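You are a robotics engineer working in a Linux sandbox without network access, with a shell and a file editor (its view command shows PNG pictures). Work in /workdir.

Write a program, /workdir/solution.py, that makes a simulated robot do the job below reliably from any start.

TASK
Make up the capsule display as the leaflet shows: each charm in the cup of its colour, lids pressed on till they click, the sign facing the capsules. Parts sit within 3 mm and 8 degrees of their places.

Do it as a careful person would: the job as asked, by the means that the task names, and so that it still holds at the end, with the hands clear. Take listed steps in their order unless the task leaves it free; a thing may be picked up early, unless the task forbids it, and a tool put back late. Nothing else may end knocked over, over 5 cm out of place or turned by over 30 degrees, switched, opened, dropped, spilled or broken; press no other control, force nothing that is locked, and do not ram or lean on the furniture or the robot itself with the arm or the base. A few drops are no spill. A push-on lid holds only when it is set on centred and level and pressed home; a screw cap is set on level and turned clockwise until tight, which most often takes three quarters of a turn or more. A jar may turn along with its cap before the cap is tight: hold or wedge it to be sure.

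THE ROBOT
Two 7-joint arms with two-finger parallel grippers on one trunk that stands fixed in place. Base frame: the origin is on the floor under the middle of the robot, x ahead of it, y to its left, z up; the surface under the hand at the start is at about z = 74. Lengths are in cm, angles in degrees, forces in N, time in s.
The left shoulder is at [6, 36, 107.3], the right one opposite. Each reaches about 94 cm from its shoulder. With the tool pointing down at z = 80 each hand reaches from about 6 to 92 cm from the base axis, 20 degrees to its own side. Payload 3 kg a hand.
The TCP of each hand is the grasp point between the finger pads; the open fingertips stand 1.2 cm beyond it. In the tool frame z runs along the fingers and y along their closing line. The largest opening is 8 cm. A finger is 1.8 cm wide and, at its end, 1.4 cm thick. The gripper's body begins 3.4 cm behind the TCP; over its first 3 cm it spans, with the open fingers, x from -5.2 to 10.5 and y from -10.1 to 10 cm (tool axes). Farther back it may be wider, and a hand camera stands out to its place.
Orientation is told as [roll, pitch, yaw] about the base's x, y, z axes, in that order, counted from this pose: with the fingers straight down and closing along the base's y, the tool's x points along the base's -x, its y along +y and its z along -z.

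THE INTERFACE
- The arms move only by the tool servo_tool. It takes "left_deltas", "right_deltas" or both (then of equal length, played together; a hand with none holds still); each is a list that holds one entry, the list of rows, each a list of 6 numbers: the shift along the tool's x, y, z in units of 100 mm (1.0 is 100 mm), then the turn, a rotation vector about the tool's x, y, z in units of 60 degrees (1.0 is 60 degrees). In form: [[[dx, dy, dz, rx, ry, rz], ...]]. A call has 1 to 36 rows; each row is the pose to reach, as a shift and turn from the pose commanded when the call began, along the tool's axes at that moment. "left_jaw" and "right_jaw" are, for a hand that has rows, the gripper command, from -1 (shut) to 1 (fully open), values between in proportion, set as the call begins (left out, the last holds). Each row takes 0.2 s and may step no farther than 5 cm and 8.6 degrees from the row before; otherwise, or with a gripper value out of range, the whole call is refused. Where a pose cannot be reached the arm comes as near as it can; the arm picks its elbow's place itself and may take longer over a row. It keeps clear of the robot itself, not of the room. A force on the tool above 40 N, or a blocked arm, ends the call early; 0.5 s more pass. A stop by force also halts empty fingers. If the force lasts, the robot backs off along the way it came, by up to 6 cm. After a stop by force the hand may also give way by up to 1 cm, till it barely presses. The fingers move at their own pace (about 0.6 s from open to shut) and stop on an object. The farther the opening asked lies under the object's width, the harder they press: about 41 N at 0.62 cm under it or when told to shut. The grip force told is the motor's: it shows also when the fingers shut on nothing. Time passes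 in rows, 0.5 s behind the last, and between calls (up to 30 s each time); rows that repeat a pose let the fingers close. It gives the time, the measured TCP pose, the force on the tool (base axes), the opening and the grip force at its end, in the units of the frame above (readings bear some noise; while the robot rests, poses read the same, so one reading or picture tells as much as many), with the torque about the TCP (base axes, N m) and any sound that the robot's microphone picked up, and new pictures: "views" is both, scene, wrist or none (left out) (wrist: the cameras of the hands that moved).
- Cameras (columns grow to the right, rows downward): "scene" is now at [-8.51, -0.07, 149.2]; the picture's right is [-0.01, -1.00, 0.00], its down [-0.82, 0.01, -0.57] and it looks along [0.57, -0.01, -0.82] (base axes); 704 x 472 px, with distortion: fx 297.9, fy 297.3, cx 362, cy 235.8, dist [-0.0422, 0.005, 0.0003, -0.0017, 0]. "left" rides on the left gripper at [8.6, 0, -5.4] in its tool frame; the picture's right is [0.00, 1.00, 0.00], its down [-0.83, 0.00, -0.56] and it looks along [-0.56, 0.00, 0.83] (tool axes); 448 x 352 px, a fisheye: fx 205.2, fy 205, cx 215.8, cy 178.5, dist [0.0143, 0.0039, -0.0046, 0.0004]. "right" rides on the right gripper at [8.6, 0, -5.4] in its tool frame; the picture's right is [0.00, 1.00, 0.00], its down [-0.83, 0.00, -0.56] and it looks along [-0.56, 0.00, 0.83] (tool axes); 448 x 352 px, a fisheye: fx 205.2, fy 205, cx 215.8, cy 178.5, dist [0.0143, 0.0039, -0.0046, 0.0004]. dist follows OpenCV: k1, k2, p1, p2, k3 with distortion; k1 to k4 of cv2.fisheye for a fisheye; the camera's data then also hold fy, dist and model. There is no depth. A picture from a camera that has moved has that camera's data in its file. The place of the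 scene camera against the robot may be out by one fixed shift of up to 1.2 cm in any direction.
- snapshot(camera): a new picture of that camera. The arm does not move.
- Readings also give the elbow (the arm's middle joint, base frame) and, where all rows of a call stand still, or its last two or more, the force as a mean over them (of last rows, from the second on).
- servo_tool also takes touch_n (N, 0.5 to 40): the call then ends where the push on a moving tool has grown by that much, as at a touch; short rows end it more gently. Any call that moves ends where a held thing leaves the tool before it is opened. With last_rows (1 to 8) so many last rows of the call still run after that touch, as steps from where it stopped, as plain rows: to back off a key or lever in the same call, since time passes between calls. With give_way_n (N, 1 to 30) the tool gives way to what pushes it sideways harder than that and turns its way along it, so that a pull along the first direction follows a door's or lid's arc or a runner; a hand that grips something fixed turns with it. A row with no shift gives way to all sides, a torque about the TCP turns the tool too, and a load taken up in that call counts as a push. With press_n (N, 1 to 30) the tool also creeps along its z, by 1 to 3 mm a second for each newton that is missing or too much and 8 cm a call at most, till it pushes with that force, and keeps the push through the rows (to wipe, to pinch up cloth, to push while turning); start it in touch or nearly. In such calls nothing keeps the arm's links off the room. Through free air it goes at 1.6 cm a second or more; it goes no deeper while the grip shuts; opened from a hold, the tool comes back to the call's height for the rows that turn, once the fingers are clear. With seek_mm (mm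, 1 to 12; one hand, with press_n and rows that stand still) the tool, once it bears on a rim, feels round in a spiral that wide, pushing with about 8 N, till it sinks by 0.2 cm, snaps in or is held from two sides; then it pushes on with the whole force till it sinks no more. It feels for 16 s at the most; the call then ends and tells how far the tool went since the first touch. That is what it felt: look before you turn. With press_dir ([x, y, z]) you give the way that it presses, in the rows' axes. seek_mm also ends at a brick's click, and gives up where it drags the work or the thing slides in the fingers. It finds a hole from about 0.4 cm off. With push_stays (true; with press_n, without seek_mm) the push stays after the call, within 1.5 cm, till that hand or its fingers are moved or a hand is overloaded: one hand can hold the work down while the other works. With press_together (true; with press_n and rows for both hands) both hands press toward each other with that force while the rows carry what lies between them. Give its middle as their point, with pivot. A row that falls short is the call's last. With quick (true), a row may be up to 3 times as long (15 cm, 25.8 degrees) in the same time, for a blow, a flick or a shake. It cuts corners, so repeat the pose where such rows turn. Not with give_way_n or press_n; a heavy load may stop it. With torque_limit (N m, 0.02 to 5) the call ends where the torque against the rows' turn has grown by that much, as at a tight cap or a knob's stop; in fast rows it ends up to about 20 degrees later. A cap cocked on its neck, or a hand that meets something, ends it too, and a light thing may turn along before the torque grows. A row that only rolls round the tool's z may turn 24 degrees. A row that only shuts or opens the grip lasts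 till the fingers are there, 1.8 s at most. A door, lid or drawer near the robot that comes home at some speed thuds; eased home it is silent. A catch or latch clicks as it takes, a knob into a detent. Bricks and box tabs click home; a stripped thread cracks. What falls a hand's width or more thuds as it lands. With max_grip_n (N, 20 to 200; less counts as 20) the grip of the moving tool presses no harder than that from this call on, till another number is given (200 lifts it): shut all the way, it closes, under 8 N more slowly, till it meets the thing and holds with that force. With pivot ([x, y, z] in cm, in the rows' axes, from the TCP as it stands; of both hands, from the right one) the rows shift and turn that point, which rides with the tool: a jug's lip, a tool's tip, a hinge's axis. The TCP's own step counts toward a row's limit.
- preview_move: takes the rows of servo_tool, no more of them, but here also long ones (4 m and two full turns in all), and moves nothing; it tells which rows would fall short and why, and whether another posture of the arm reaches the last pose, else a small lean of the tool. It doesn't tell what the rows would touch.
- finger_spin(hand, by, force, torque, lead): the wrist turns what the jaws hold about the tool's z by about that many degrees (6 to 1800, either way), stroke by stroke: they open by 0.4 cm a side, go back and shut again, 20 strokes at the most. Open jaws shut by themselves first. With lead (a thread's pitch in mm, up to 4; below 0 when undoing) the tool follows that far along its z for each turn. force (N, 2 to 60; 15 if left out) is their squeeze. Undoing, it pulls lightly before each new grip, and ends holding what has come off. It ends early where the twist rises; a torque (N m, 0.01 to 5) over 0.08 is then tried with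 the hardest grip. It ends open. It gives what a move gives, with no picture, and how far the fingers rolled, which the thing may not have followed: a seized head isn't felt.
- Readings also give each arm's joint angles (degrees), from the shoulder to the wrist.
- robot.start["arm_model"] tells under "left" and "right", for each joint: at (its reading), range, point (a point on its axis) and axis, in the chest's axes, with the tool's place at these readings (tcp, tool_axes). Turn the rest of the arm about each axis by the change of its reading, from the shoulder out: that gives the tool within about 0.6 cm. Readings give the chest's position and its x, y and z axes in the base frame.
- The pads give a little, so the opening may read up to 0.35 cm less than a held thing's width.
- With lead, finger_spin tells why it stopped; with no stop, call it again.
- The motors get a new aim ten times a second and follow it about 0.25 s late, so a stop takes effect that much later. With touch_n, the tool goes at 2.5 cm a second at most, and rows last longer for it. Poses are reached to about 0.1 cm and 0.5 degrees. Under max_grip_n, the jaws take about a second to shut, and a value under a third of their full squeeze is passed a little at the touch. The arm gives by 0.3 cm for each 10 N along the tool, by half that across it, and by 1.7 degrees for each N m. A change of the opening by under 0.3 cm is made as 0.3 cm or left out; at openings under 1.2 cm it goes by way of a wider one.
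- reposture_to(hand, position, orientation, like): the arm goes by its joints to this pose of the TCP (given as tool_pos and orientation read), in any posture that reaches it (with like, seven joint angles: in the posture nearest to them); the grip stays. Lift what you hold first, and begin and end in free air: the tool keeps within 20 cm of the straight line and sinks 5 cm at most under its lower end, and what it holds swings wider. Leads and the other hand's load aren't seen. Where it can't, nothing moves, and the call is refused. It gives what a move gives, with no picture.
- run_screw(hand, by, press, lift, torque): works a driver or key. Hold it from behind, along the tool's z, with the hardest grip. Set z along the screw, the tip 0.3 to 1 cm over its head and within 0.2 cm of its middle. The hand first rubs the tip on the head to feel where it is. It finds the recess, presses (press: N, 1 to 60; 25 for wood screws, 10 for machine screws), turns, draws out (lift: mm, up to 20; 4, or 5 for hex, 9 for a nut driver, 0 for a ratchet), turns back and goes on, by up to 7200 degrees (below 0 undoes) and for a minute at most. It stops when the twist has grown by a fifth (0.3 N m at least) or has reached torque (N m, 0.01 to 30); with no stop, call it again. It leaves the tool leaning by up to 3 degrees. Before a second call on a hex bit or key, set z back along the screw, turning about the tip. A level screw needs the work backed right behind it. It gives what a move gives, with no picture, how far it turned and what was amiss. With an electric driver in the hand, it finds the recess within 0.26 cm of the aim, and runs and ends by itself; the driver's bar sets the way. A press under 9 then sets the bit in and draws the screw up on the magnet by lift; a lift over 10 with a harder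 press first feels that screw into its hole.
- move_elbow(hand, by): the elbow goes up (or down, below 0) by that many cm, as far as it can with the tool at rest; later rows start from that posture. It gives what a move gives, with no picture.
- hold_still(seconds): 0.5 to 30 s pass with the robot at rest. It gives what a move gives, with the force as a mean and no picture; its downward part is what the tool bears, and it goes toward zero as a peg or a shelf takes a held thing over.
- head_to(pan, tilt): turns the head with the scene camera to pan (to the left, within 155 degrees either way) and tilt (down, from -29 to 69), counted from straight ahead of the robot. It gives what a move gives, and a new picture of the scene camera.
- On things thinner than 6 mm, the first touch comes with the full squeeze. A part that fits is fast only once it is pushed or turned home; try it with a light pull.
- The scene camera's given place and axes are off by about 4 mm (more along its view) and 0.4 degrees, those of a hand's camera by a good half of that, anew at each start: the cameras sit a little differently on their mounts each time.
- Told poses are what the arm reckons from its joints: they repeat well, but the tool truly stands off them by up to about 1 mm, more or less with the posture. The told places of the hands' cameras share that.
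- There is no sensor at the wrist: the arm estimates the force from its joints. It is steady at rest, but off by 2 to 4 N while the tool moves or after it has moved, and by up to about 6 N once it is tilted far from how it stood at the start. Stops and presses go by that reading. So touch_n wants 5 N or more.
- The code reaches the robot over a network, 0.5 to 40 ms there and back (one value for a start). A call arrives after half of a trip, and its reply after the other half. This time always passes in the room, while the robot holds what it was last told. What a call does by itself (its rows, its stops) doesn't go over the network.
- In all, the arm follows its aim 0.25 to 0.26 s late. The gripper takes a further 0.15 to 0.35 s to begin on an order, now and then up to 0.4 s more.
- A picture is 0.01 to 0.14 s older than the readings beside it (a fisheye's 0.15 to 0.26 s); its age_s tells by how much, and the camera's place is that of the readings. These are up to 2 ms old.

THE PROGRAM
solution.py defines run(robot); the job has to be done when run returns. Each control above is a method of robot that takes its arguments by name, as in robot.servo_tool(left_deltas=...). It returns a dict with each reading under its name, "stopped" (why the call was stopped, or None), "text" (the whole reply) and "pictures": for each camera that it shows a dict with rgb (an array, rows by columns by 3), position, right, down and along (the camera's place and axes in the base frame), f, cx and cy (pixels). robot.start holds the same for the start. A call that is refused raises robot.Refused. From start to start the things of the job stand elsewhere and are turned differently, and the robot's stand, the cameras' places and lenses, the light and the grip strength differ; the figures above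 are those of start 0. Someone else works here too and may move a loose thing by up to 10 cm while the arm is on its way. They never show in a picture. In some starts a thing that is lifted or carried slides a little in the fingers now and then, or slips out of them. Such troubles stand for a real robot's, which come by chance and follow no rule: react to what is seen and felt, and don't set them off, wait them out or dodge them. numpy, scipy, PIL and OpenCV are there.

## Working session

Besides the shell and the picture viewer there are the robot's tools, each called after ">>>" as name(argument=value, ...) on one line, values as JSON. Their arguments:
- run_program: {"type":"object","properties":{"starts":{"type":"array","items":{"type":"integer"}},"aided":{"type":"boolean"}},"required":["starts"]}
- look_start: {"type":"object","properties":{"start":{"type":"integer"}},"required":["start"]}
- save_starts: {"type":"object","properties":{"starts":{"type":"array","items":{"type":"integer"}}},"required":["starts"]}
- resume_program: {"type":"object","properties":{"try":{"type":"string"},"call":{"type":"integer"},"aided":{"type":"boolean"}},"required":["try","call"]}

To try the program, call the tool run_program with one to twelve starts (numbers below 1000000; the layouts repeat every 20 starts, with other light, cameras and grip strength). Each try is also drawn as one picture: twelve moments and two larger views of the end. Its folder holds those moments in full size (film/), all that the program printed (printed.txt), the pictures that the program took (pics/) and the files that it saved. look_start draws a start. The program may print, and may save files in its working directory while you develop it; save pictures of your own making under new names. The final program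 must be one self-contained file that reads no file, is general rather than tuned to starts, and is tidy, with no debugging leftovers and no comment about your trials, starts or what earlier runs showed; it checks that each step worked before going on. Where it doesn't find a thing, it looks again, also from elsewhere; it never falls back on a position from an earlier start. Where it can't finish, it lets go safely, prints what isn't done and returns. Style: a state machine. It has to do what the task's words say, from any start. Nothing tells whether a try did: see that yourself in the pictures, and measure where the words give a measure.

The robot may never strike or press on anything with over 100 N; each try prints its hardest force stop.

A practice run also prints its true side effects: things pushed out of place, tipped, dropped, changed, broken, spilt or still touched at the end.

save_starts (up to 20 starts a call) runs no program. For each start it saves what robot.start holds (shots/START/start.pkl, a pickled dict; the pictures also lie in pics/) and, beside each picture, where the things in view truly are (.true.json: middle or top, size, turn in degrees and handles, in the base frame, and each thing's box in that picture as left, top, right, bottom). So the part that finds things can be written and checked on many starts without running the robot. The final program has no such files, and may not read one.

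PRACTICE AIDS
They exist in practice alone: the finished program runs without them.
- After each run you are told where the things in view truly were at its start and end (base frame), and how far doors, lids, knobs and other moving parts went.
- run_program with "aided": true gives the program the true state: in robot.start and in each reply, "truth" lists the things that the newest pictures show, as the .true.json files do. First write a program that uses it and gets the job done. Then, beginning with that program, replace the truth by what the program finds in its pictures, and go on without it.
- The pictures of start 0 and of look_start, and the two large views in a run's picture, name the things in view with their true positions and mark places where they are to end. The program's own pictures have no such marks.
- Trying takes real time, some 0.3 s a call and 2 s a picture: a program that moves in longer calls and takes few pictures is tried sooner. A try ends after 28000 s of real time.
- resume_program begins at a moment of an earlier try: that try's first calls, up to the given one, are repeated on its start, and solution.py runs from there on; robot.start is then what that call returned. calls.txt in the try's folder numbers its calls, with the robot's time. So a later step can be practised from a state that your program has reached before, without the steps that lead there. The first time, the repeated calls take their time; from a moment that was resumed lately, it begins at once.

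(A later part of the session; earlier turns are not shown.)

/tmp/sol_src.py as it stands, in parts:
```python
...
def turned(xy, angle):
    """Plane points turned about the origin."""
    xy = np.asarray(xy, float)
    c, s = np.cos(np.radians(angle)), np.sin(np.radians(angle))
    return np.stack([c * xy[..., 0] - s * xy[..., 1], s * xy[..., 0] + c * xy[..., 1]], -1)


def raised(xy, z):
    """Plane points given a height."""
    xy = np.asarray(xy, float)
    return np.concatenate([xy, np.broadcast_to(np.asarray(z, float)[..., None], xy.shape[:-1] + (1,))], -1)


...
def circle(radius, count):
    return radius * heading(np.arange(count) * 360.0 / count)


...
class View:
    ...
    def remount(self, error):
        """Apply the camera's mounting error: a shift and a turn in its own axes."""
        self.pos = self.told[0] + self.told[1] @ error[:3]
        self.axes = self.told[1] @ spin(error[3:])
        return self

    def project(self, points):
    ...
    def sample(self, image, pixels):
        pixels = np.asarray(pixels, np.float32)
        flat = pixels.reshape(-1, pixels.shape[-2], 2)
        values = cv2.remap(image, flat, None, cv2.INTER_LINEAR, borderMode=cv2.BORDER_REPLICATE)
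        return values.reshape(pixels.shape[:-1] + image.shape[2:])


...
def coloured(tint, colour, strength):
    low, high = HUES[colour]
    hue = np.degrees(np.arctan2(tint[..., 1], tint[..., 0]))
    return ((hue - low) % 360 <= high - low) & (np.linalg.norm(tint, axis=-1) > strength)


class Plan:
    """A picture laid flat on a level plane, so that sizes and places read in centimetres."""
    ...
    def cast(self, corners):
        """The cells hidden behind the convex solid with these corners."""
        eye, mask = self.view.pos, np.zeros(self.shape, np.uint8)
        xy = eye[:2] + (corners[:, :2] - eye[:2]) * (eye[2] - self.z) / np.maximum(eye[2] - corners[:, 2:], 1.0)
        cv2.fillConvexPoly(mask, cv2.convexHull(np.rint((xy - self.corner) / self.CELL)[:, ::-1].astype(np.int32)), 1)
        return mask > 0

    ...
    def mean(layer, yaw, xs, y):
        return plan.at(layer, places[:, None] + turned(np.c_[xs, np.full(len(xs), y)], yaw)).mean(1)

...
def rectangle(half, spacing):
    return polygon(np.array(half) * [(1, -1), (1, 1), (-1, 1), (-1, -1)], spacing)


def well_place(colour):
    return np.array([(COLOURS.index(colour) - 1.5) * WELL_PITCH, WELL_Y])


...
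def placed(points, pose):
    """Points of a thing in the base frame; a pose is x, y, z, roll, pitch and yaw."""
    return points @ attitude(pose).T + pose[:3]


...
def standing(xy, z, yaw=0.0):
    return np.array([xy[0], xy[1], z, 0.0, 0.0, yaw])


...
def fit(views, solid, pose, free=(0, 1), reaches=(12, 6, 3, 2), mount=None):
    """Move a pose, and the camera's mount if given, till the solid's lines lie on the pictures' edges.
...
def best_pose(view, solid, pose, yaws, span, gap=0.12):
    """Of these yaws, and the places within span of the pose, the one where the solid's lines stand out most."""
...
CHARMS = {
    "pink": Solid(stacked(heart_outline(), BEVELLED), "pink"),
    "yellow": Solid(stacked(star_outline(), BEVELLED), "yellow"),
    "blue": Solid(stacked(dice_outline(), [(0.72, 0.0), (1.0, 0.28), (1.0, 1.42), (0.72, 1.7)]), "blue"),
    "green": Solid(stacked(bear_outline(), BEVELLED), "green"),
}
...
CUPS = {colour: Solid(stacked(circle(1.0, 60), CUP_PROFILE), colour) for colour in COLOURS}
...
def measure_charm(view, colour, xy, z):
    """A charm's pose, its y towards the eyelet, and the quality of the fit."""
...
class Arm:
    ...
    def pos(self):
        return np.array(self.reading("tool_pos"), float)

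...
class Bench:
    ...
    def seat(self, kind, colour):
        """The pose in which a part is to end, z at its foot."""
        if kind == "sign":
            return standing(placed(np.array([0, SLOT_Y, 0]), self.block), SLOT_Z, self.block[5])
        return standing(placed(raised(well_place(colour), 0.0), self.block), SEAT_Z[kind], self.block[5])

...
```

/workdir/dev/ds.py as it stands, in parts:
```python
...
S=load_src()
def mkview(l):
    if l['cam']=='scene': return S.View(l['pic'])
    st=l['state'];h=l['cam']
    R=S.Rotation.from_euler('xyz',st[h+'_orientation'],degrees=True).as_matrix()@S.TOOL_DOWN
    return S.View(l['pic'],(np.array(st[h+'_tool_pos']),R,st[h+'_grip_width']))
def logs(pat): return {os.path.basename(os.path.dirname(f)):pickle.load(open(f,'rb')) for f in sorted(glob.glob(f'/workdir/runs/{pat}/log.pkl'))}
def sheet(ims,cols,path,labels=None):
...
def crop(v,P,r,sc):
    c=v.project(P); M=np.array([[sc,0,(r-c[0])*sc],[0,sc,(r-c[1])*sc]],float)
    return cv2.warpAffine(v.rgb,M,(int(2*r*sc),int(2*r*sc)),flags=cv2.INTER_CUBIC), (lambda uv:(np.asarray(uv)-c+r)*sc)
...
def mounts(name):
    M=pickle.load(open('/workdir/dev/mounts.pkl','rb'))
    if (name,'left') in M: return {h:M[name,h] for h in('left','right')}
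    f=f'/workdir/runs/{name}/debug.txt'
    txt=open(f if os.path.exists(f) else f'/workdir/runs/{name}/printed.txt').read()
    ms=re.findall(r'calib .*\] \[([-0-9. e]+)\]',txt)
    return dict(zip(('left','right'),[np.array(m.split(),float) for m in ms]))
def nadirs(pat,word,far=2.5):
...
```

View /workdir/v/b.png

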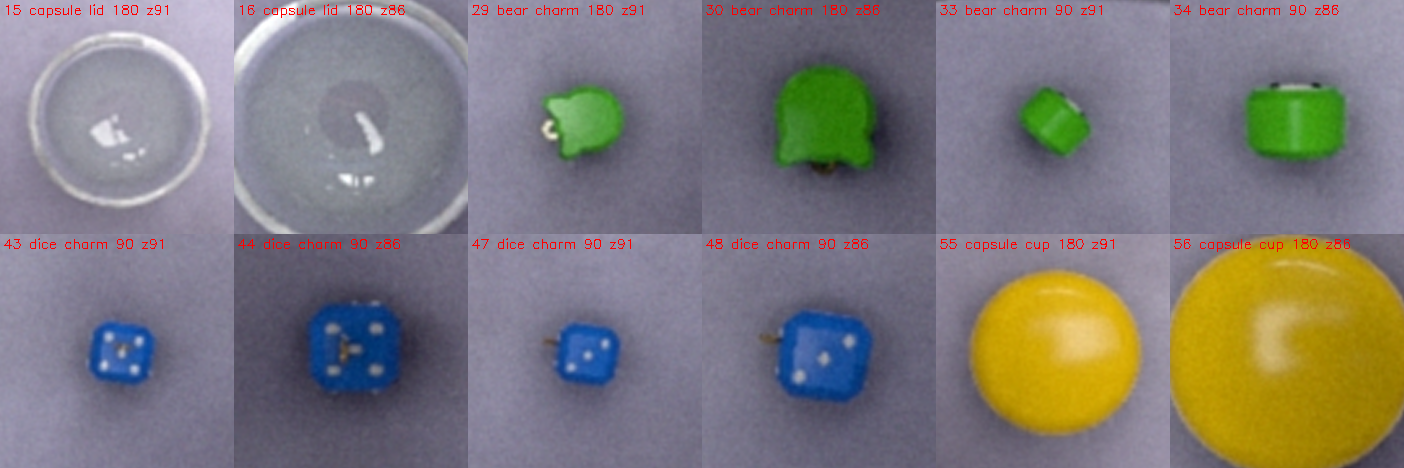

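View /workdir/v/a.png

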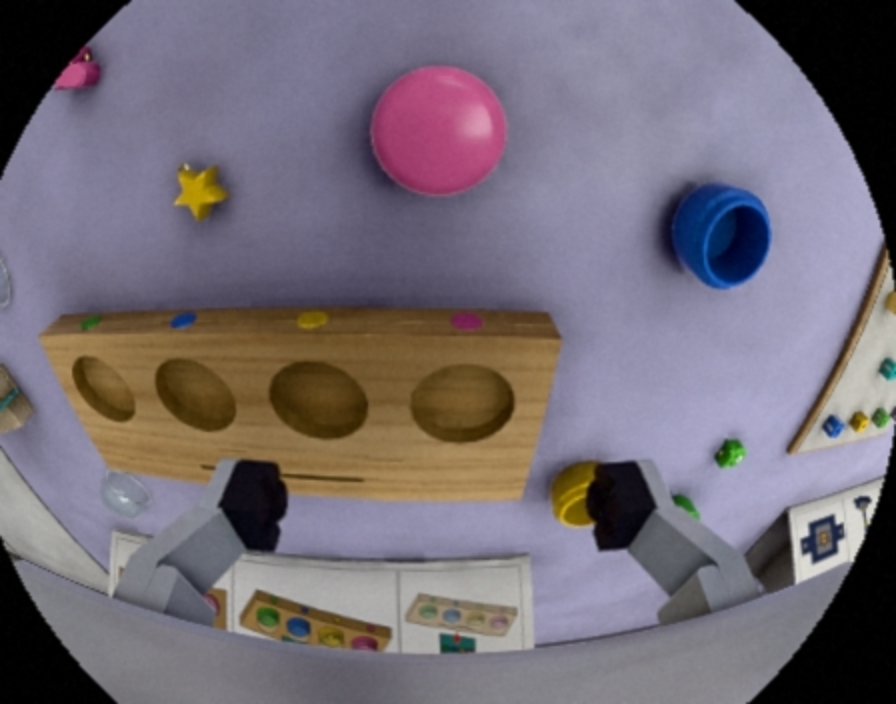

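```bash
cd /workdir/dev && cat > t_lie.py <<'E'
from ds import *
np.set_printoptions(precision=2,suppress=True,linewidth=200)
rng=np.random.default_rng(0)
COL={'heart':'pink','star':'yellow','dice':'blue','bear':'green'}
N=nadirs('01[0-3]*','lid')+nadirs('00[89]*','lid')
for n,v,t in N:
    xy=np.array(t['centre'][:2])+rng.normal(0,0.25,2)
    r=[S.fit([v],S.LID_RING,S.standing(xy,74+dz),(0,1),(14,6,3,2)) for dz in (0,1.7)]
    p,q=S.fit([v],S.LID_RING,S.standing(xy,74.8),(0,1,2),(14,6,3,2))
    print(n,t['tilt'],round(v.pos[2]),[round(a[1],2) for a in r],p[:3]-[*t['centre'][:2],74],round(q,2))
N=nadirs('013*','cup')
for n,v,t in N:
    xy=np.array(t['centre'][:2])+rng.normal(0,0.25,2)
    tint=v.sample(v.tint,v.project(S.raised(xy+S.circle(1,8),76))).mean(0); col=[c for c in S.COLOURS if S.coloured(tint,c,0.2)][0]
    pose=S.fit([v],S.CUPS[col],S.standing(xy,74),(0,1),(14,6))[0]
    m,q=S.fit([v],S.MOUTH,S.best_pose(v,S.MOUTH,pose,[0.0],0.36),(0,1),(3,2))
    p,q2=S.fit([v],S.CUPS[col],pose+(0,0,S.CUP_H,180,0,0),(0,1),(6,3,2))
    print(n,col,t['tilt'],round(q,2),round(q2,2),p[:2]-t['centre'][:2])
for w,col in COL.items():
  for n,v,t in nadirs('01[0-3]*',w)+nadirs('00[89]*',w):
    if col in('pink','yellow'): continue
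    xy=np.array(t['centre'][:2])+rng.normal(0,0.2,2)
    pose,q=S.measure_charm(v,col,xy,74)
    h=S.CHARMS[col].rings[...,2].max()
    def red(pts): return v.sample(v.soft,v.project(S.placed(S.raised(np.array(pts,float),h),pose)))[:,0]
    def tn(pts): return v.sample(v.tint,v.project(S.placed(S.raised(np.array(pts,float),h),pose)))
    if col=='blue':
        r=red([(0,0),*S.turned([(0.42,0.42)]*4,np.arange(4)*90),*S.circle(0.42,4)])
        print(n,w,t['tilt'],round(v.pos[2]),round(q,2),r.round())
    else:
        print(n,w,t['tilt'],round(v.pos[2]),round(q,2),np.linalg.norm(tn([(0,-0.45),(0.2,-0.5),(-0.2,-0.5),(0,0.7),(0.7,-0.3),(-0.7,-0.3)]),axis=1),tn([(0,-0.45)]))
E
python t_lie.py
```

```text
start1:11 0 93 [0.83, 0.38] [ 0.16 -0.02  0.4 ] 0.97
start13:9 0 93 [0.9, 0.45] [-0.15  0.08  0.31] 0.98
start13:19 0 93 [0.9, 0.37] [-0.09  0.08  0.29] 1.0
start2:9 0 91 [0.82, 0.3] [0.04 0.02 0.27] 0.93
start2:10 0 86 [0.67, 0.33] [ 0.08  0.14 -0.18] 0.83
start2:15 180 91 [0.47, 0.4] [-0.02  0.07  2.45] 1.0
start2:16 180 86 [0.38, 0.3] [0.04 0.05 2.26] 1.0
start2:21 0 91 [0.85, 0.28] [0.   0.1  0.25] 0.93
start2:22 0 86 [0.9, 0.27] [-0.08  0.08  0.  ] 0.92
start18:33 0 86 [1.0, 0.27] [-0.08 -0.07 -0.06] 1.0
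start36:33 0 86 [0.7, 0.21] [-0.09  0.04 -0.15] 0.9
start36:35 0 86 [0.75, 0.46] [-0.07 -0.04 -0.17] 0.88
start36:37 0 86 [0.85, 0.3] [-0.02 -0.   -0.11] 0.88
start36:39 0 86 [0.83, 0.25] [-0.   -0.03 -0.12] 0.93
start43:33 0 86 [0.92, 0.28] [0.24 0.   0.06] 0.97
start43:35 0 86 [0.97, 0.27] [ 0.22 -0.07  0.07] 0.98
start43:37 0 86 [0.95, 0.25] [ 0.18 -0.03  0.03] 0.97
start43:39 0 86 [0.98, 0.27] [ 0.16 -0.02  0.01] 1.0
start51:33 0 92 [0.95, 0.37] [-0.    0.12  0.22] 1.0
start51:35 0 86 [0.6, 0.24] [-0.01  0.03 -0.2 ] 1.0
start51:37 0 86 [0.8, 0.3] [-0.01 -0.04 -0.13] 0.93
start51:39 0 86 [0.77, 0.25] [ 0.03  0.01 -0.13] 0.98
start64:39 0 86 [0.53, 0.34] [ 0.08 -0.08  0.4 ] 0.7
start9:35 0 86 [0.75, 0.3] [ 0.02  0.01 -0.09] 0.87
start1:37 0 84 [0.72, 0.22] [ 0.08  0.03 -0.11] 0.87
start1:48 0 91 [1.0, 0.28] [ 0.01 -0.03  0.16] 1.0
start1:49 0 91 [0.97, 0.32] [ 0.02 -0.09  0.15] 1.0
start1:50 0 91 [0.97, 0.35] [0.03 0.02 0.13] 0.98
start2:49 0 91 [0.85, 0.4] [ 0.1  -0.04  0.26] 0.9
start2:50 0 86 [0.73, 0.28] [ 0.06 -0.02 -0.11] 0.87
start2:55 0 91 [0.73, 0.35] [-0.   -0.    0.48] 0.78
start2:56 0 86 [0.75, 0.28] [-0.04 -0.04  0.06] 0.73
start2:60 0 91 [0.65, 0.38] [ 0.09 -0.04  0.39] 0.82
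start2:61 0 86 [0.9, 0.3] [0.11 0.01 0.01] 0.9
start2:62 0 91 [0.85, 0.33] [ 0.07 -0.01  0.26] 0.95
start2:63 0 86 [0.97, 0.28] [0.1  0.02 0.05] 0.93
start2:64 0 91 [0.88, 0.3] [0.06 0.02 0.21] 0.97
start1:9 pink 0 1.0 0.47 [0.05 0.13]
start1:10 pink 0 1.0 0.65 [0.05 0.23]
start2:49 yellow 0 1.0 0.47 [0.09 0.17]
start2:50 yellow 0 1.0 0.47 [0.16 0.31]
start2:55 yellow 180 0.13 1.0 [0.06 0.06]
start2:56 yellow 180 0.23 0.48 [0.1  0.02]
start2:60 yellow 0 1.0 0.48 [0.16 0.27]
start12:71 dice 0 91 1.0 [169.  46.  72.  74.  51.  52.  62.  79.  69.]
start17:10 dice 0 91 1.0 [160.  56.  43.  65.  81.  70.  47.  50.  69.]
start9:41 dice 0 83 0.81 [172.  51.  25.  12.  15.  12.  46.  15.  10.]
start9:42 dice 0 83 0.81 [160.  47.  23.  11.  13.  11.  45.  14.  12.]
start9:43 dice 0 83 0.81 [179.  40.  20.  14.  13.  13.  31.  14.  12.]
start9:44 dice 0 83 0.83 [162.  35.  25.  12.  14.  12.  29.  10.  10.]
start9:45 dice 0 83 0.83 [158.  37.  24.  14.  15.  12.  30.  13.  11.]
start9:46 dice 0 83 0.83 [162.  38.  22.  16.  14.  14.  27.  13.  12.]
start9:47 dice 0 83 0.81 [164.  32.  21.  13.  13.  12.  17.  12.  14.]
start9:48 dice 0 83 0.85 [174.  30.  22.  13.  15.  14.  19.  13.  14.]
start9:49 dice 0 83 0.81 [156.  26.  16.  14.  14.   9.  16.  13.  12.]
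start9:50 dice 0 83 0.81 [184.  29.  22.  15.  18.  14.  20.  17.  13.]
start9:51 dice 0 83 0.75 [184.  30.  21.  15.  14.  13.  23.  16.  13.]
start9:52 dice 0 83 0.75 [168.  28.  20.  12.  12.  11.  17.  12.  12.]
start9:53 dice 0 83 0.81 [185.  32.  26.  17.  14.  14.  21.  17.  13.]
start9:54 dice 0 83 0.81 [167.  26.  20.  13.  11.  13.  19.  13.  11.]
start9:55 dice 0 83 0.79 [171.  27.  24.  14.  12.  12.  19.  12.  12.]
start9:56 dice 0 83 0.79 [181.  31.  23.  11.  14.  12.  20.  14.  13.]
start9:57 dice 0 83 0.81 [205.  36.  32.  18.  18.  17.  24.  19.  16.]
start9:58 dice 0 83 0.79 [170.  26.  24.  12.  14.  13.  17.  14.  11.]
start9:59 dice 0 83 0.85 [169.  32.  24.  15.  12.  14.  18.  13.  13.]
start9:60 dice 0 83 0.81 [166.  29.  20.  15.  11.  13.  16.  14.  10.]
start9:61 dice 0 83 0.81 [166.  26.  19.  13.  14.  12.  16.  14.  14.]
start9:62 dice 0 83 0.81 [171.  31.  23.  15.  11.  10.  17.  15.  12.]
start9:63 dice 0 83 0.77 [172.  28.  25.  15.  14.  12.  18.  15.  12.]
start9:64 dice 0 83 0.79 [165.  26.  23.  13.  10.  12.  17.  13.  11.]
start9:65 dice 0 83 0.81 [176.  32.  25.  17.  17.  12.  22.  14.  14.]
start9:66 dice 0 83 0.88 [172.  28.  21.  11.  13.  11.  15.  14.  13.]
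start9:67 dice 0 83 0.77 [167.  27.  22.  15.  14.  12.  18.  14.  12.]
start9:68 dice 0 83 0.81 [162.  25.  21.  14.  13.  11.  17.  14.  13.]
start9:69 dice 0 83 0.81 [151.  23.  17.  11.  11.  11.  13.  11.   8.]
start9:70 dice 0 83 0.79 [178.  27.  27.  15.  18.  15.  20.  15.  14.]
start2:39 dice 0 91 1.0 [133.  73.  72.  38.  41.  62.  79.  57.  41.]
start2:40 dice 0 86 0.83 [122.  12.  10.   8.  12.   7.  10.   7.   5.]
start2:43 dice 90 91 1.0 [136. 139. 148. 136. 138.  49.  67.  60.  33.]
start2:44 dice 90 86 1.0 [ 97. 113. 114. 103. 103.   2.   4.  29.   5.]
start2:47 dice 90 91 1.0 [122.  56. 118.  24. 122.  47.  55.  34.  25.]
start2:48 dice 90 86 1.0 [134.  72. 139.  20. 133.  47.  81.  32.  25.]
start36:29 dice 0 88 1.0 [172.  88.  65.  31.  68.  76.  77.  36.  37.]
start43:27 dice 0 86 1.0 [170.  25.  23.  29.  48.  30.  18.  23.  27.]
start51:29 dice 0 86 1.0 [183.  42.  47.  63.  85.  64.  27.  39.  67.]
start9:18 dice 0 86 0.88 [172. 100.  46.  52.  65.  78.  58.  31.  36.]
start1:35 dice 0 91 0.96 [110.   9.  17.  31.  13.   8.  11.  17.  23.]
start1:36 dice 0 86 1.0 [138.   7.   7.  40.  22.  15.   9.  14.  16.]
start1:38 dice 0 91 1.0 [100.  11.  25.  43.  19.  10.  12.  30.  28.]
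start1:39 dice 0 86 0.98 [190.  32.  52.  61.  37.  24.  34.  45.  47.]
start2:35 dice 0 91 0.96 [105.  38.  18.  13.  27.  28.  35.  12.  19.]
start2:36 dice 0 86 1.0 [144.  15.   7.  10.  11.  13.   4.   5.  13.]
start9:35 dice 0 91 1.0 [115.  36.  29.   9.  10.  13.  29.  12.   9.]
start12:9 bear 0 91 0.97 [0.23 0.44 0.51 1.15 1.45 1.3 ] [[-0.07 -0.22]]
start17:9 bear 0 91 0.92 [0.24 0.45 0.51 1.85 1.55 1.59] [[-0.07 -0.23]]
start9:40 bear 0 91 0.97 [0.22 0.4  0.38 0.76 0.89 1.06] [[-0.07 -0.21]]
start1:27 bear 0 91 0.92 [0.23 0.5  0.46 1.9  1.83 1.75] [[-0.06 -0.23]]
start1:28 bear 0 86 0.8 [0.2  0.38 0.4  1.97 1.3  1.8 ] [[-0.04 -0.19]]
start13:28 bear 0 91 0.83 [0.24 0.44 0.53 1.85 1.87 1.66] [[-0.07 -0.23]]
start13:29 bear 0 86 0.75 [0.2  0.37 0.43 1.91 1.97 1.95] [[-0.04 -0.19]]
start2:35 bear 0 91 0.88 [0.25 0.47 0.59 1.86 1.57 1.98] [[-0.06 -0.24]]
start2:36 bear 0 86 0.85 [0.2  0.43 0.35 1.76 0.87 2.05] [[-0.04 -0.19]]
start5:30 bear 0 91 0.93 [0.25 0.45 0.49 0.89 1.36 1.05] [[-0.08 -0.24]]
start5:31 bear 0 86 0.83 [0.2  0.38 0.42 1.95 0.72 2.07] [[-0.04 -0.2 ]]
start5:34 bear 0 91 0.93 [0.23 0.42 0.42 1.01 0.74 1.3 ] [[-0.06 -0.22]]
start5:35 bear 0 86 0.95 [0.19 0.32 0.41 0.86 0.89 0.93] [[-0.03 -0.19]]
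start5:38 bear 0 91 0.95 [0.23 0.4  0.4  1.15 0.85 1.27] [[-0.06 -0.22]]
start5:39 bear 0 86 0.9 [0.2  0.46 0.43 2.01 1.19 1.98] [[-0.02 -0.2 ]]
start2:23 bear 0 91 0.92 [0.24 0.54 0.44 1.93 1.57 1.94] [[-0.07 -0.23]]
start2:24 bear 0 86 0.82 [0.19 0.35 0.37 2.03 1.29 1.63] [[-0.03 -0.19]]
start2:29 bear 180 91 0.95 [1.08 1.09 1.14 0.76 1.1  1.26] [[-0.59 -0.9 ]]
start2:30 bear 180 86 0.87 [2.19 2.3  2.18 1.93 1.8  1.85] [[-0.85 -2.02]]
start2:33 bear 90 91 0.38 [1.92 2.   1.93 1.81 0.55 0.89] [[-0.82 -1.73]]
start2:34 bear 90 86 0.43 [1.97 1.98 2.   1.94 1.79 0.03] [[-0.83 -1.78]]
start2:37 bear 0 91 1.0 [0.25 0.46 0.44 1.44 1.33 1.  ] [[-0.09 -0.24]]
start2:38 bear 0 86 0.93 [0.19 0.4  0.36 1.12 1.59 0.72] [[-0.04 -0.19]]
start36:16 bear 0 85 0.88 [0.16 0.35 0.34 1.93 2.14 1.99] [[-0.03 -0.16]]
start43:29 bear 0 86 0.92 [0.19 0.42 0.38 1.4  1.96 1.41] [[-0.04 -0.19]]
start51:14 bear 0 86 0.8 [0.17 0.4  0.34 2.15 1.36 2.1 ] [[-0.03 -0.16]]
start64:18 bear 0 86 0.88 [0.2  0.46 0.43 1.84 1.81 2.2 ] [[-0.04 -0.19]]
start1:43 bear 0 91 0.87 [0.22 0.46 0.38 1.29 1.08 1.46] [[-0.06 -0.21]]
start1:44 bear 0 86 0.75 [0.19 0.36 0.41 1.76 1.17 1.83] [[-0.03 -0.19]]
start2:23 bear 0 85 0.82 [0.19 0.34 0.38 0.71 2.11 1.2 ] [[-0.02 -0.19]]
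start2:41 bear 0 86 0.85 [0.19 0.36 0.34 1.42 0.85 0.76] [[-0.04 -0.18]]
start2:44 bear 0 91 0.95 [0.23 0.4  0.4  0.88 0.85 0.93] [[-0.07 -0.22]]
start2:45 bear 0 86 0.92 [0.18 0.38 0.34 1.39 0.84 0.89] [[-0.03 -0.18]]
```

```bash
cd /workdir/dev && cat > t_w.py <<'E'
from ds import *
np.set_printoptions(precision=2,suppress=True,linewidth=200)
L=logs('01[12]_*')
ims=[];lab=[]
for name,log in L.items():
    M=mounts(name)
    for k,l in enumerate(log):
        if l['cam']=='scene' or not l['truth']: continue
        tag=l['tag']
        B=[t for t in l['truth'] if 'block' in t['name']]
        if not B: continue
        v=mkview(l).remount(M[l['cam']]); blk=S.standing(B[0]['centre'],74,B[0]['yaw'])
        if tag.startswith('check_cup') or tag.startswith('check_lid'):
            col=eval(tag.split(' ',1)[1])[1]; seat=S.placed(S.raised(S.well_place(col),0.),blk)
            if tag.startswith('check_cup'):
                p,q=S.measure_charm(v,col,seat[:2],75.78)
                plan=S.Plan(v,76.5); top=plan.cast(S.placed(S.raised(S.rectangle((13.5,5),30),2.5),blk))&plan.lit
                w=np.median(plan.tint[top],0); d=np.linalg.norm(plan.tint[top]-w,axis=1)
                wells=[v.sample(v.tint,v.project(S.placed(S.raised(S.well_place('green')+S.circle(r,8),1.4),blk))).mean(0) for r in (1,2.3)]
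                print(name,col,'empty q',round(q,2),'wood',w,np.percentile(d,[50,70]),wells, 'cup',v.sample(v.tint,v.project(S.raised(seat[:2]+S.circle(2,8),78))).mean(0))
            else:
                im,_=crop(v,S.raised(seat[:2],78),75,1.6); ims.append(im); lab.append(f'{name[4:]} {k}')
sheet(ims,5,'../v/b.png',lab)
E
python t_w.py; python t_slip.py '0*' | tail -40
```

```text
012_start1 pink empty q 0.19 wood [ 0.2 -0.6] [0.06 0.13] [array([ 0.21, -0.64], dtype=float32), array([ 0.18, -0.57], dtype=float32)] cup [0.85 0.32]
012_start1 green empty q 0.02 wood [ 0.16 -0.56] [0.06 0.11] [array([-0.9 , -1.35], dtype=float32), array([-0.87, -1.83], dtype=float32)] cup [-0.69 -1.74]
012_start13 pink empty q 0.19 wood [ 0.15 -0.47] [0.06 0.09] [array([ 0.14, -0.46], dtype=float32), array([ 0.09, -0.36], dtype=float32)] cup [0.65 0.14]
012_start13 green empty q 0.18 wood [ 0.19 -0.61] [0.09 0.19] [array([-0.97, -1.66], dtype=float32), array([-0.86, -1.87], dtype=float32)] cup [-0.7  -1.65]
012_start2 pink empty q 0.11 wood [ 0.18 -0.55] [0.06 0.14] [array([ 0.18, -0.6 ], dtype=float32), array([ 0.18, -0.62], dtype=float32)] cup [0.66 0.18]
012_start2 green empty q 0.37 wood [ 0.17 -0.58] [0.07 0.12] [array([-0.83, -1.38], dtype=float32), array([-0.79, -1.68], dtype=float32)] cup [-0.67 -1.62]
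012_start5 pink empty q 0.3 wood [ 0.18 -0.53] [0.04 0.06] [array([ 0.19, -0.56], dtype=float32), array([ 0.18, -0.55], dtype=float32)] cup [0.68 0.2 ]
012_start5 green empty q 0.35 wood [ 0.15 -0.51] [0.05 0.09] [array([-0.76, -1.21], dtype=float32), array([-0.79, -1.58], dtype=float32)] cup [-0.67 -1.39]
012_start2 34 take ('cup', 'pink') t 81.4 84.0 row 7 / 36 from [32.6 42.2 76.7] rows [35.5 41.5 79.4] [39.8 40.5 82.4] now [39.63, 40.64, 82.36] w 3.11 None
     -> {'name': 'capsule cup', 'centre': [36.5, 41.3, 75.3], 'size': [4.7, 4.7, 2.7], 'yaw': 163.0, 'tilt': 0, 'foot_top_z': [74.0, 76.7]}
012_start2 129 take ('charm', 'green') t 255.9 262.5 row 30 / 36 from [37.  28.9 75.9] rows [45.2 23.8 79.5] [49.5 22.4 80. ] now [48.49, 22.74, 79.81] w 0.98 None
     -> {'name': 'bear charm', 'centre': [44.4, 21.9, 74.6], 'size': [2.0, 2.1, 1.3], 'yaw': -144.0, 'tilt': 180, 'foot_top_z': [74.0, 75.3]}Traceback (most recent call last):
  File "/workdir/dev/t_w.py", line 23, in <module>
    sheet(ims,5,'../v/b.png',lab)
    ~~~~~^^^^^^^^^^^^^^^^^^^^^^^^
  File "/workdir/dev/ds.py", line 19, in sheet
    h=max(i.shape[0] for i in ims);w=max(i.shape[1] for i in ims); out=[]
ValueError: max() iterable argument is empty
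```

View /workdir/v/b.png

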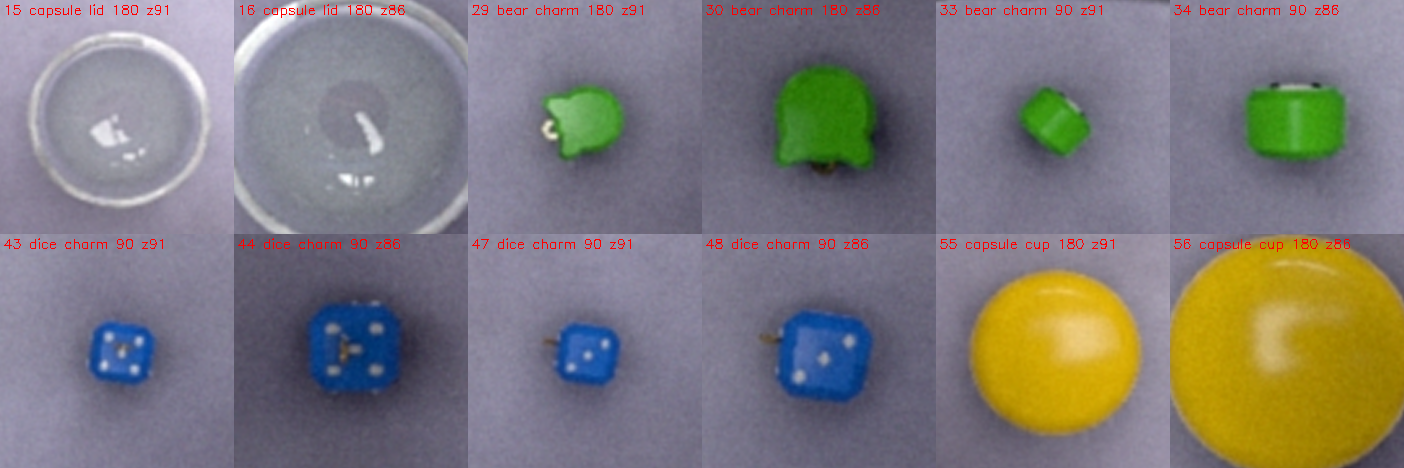

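```bash
cd /workdir && grep -h -A4 -i "lid down" runs/01*/debug.txt runs/01*/printed.txt runs/009*/printed.txt 2>/dev/null | cut -c1-170 | head -40; grep -h -A6 "corner" runs/012*/debug.txt | cut -c1-170 | head -30
```

```text
    lid down [0.1  0.05 0.26] stopped in row 6 (right hand): the force on the tool changed by as much as was asked; the commanded pose now lies on the row's line, as far 
    press 8 [0.15 0.1  0.22] [-0.1, 0.6, 7.6] 4.76 
    press 15 [0.19 0.12 0.19] [-0.6, 0.0, 13.7] 4.76 
    press 22 [0.17 0.13 0.09] [-3.1, -1.6, 22.0] 4.76 
    press 30 [0.2  0.17 0.06] [-6.2, -4.1, 29.4] 4.76 
--
    lid down [-0.03 -0.12  0.2 ] stopped in row 6 (left hand): the force on the tool changed by as much as was asked; the commanded pose now lies on the row's line, as fa
    press 8 [ 0.01 -0.17  0.16] [-3.6, 1.0, 8.8] 4.62 
    press 15 [ 0.02 -0.17  0.15] [-3.9, 0.4, 13.5] 4.62 
    press 22 [-0.   -0.17  0.04] [-6.3, 2.0, 22.8] 4.62 
    press 30 [ 0.02 -0.19  0.03] [-8.4, 0.8, 30.0] 4.62 
    corner False [-0.01  0.04 -0.65] [-1.1, 1.4, 0.0]
    slid [0.   0.17 0.01] [0.4, 2.3, 1.7]
    sign down True [ 0.04 -0.26  0.65] [0.7, -0.8, 1.8]
-- choose ('sign', 'teal') call 130 pic 40 t 260.0
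-- finish None call 130 pic 40 t 260.0
--
    corner False [ 0.06 -0.04 -0.61] [-0.7, -0.8, -0.6]
    slid [0.05 0.1  0.09] [0.3, 2.9, -1.2]
    sign down True [ 0.09 -0.12  0.67] [-0.1, 1.5, 0.5]
-- choose ('sign', 'teal') call 146 pic 43 t 305.7
-- finish None call 146 pic 43 t 305.7
--
    corner False [-0.02 -0.02 -0.84] [-1.7, -0.2, 0.5]
    slid [-0.04  0.1  -0.05] [-1.6, 3.3, 1.4]
    sign down True [ 0.02 -0.23  0.55] [-1.5, -0.1, 2.6]
-- choose ('sign', 'teal') call 179 pic 51 t 381.1
-- finish None call 179 pic 51 t 381.1
```

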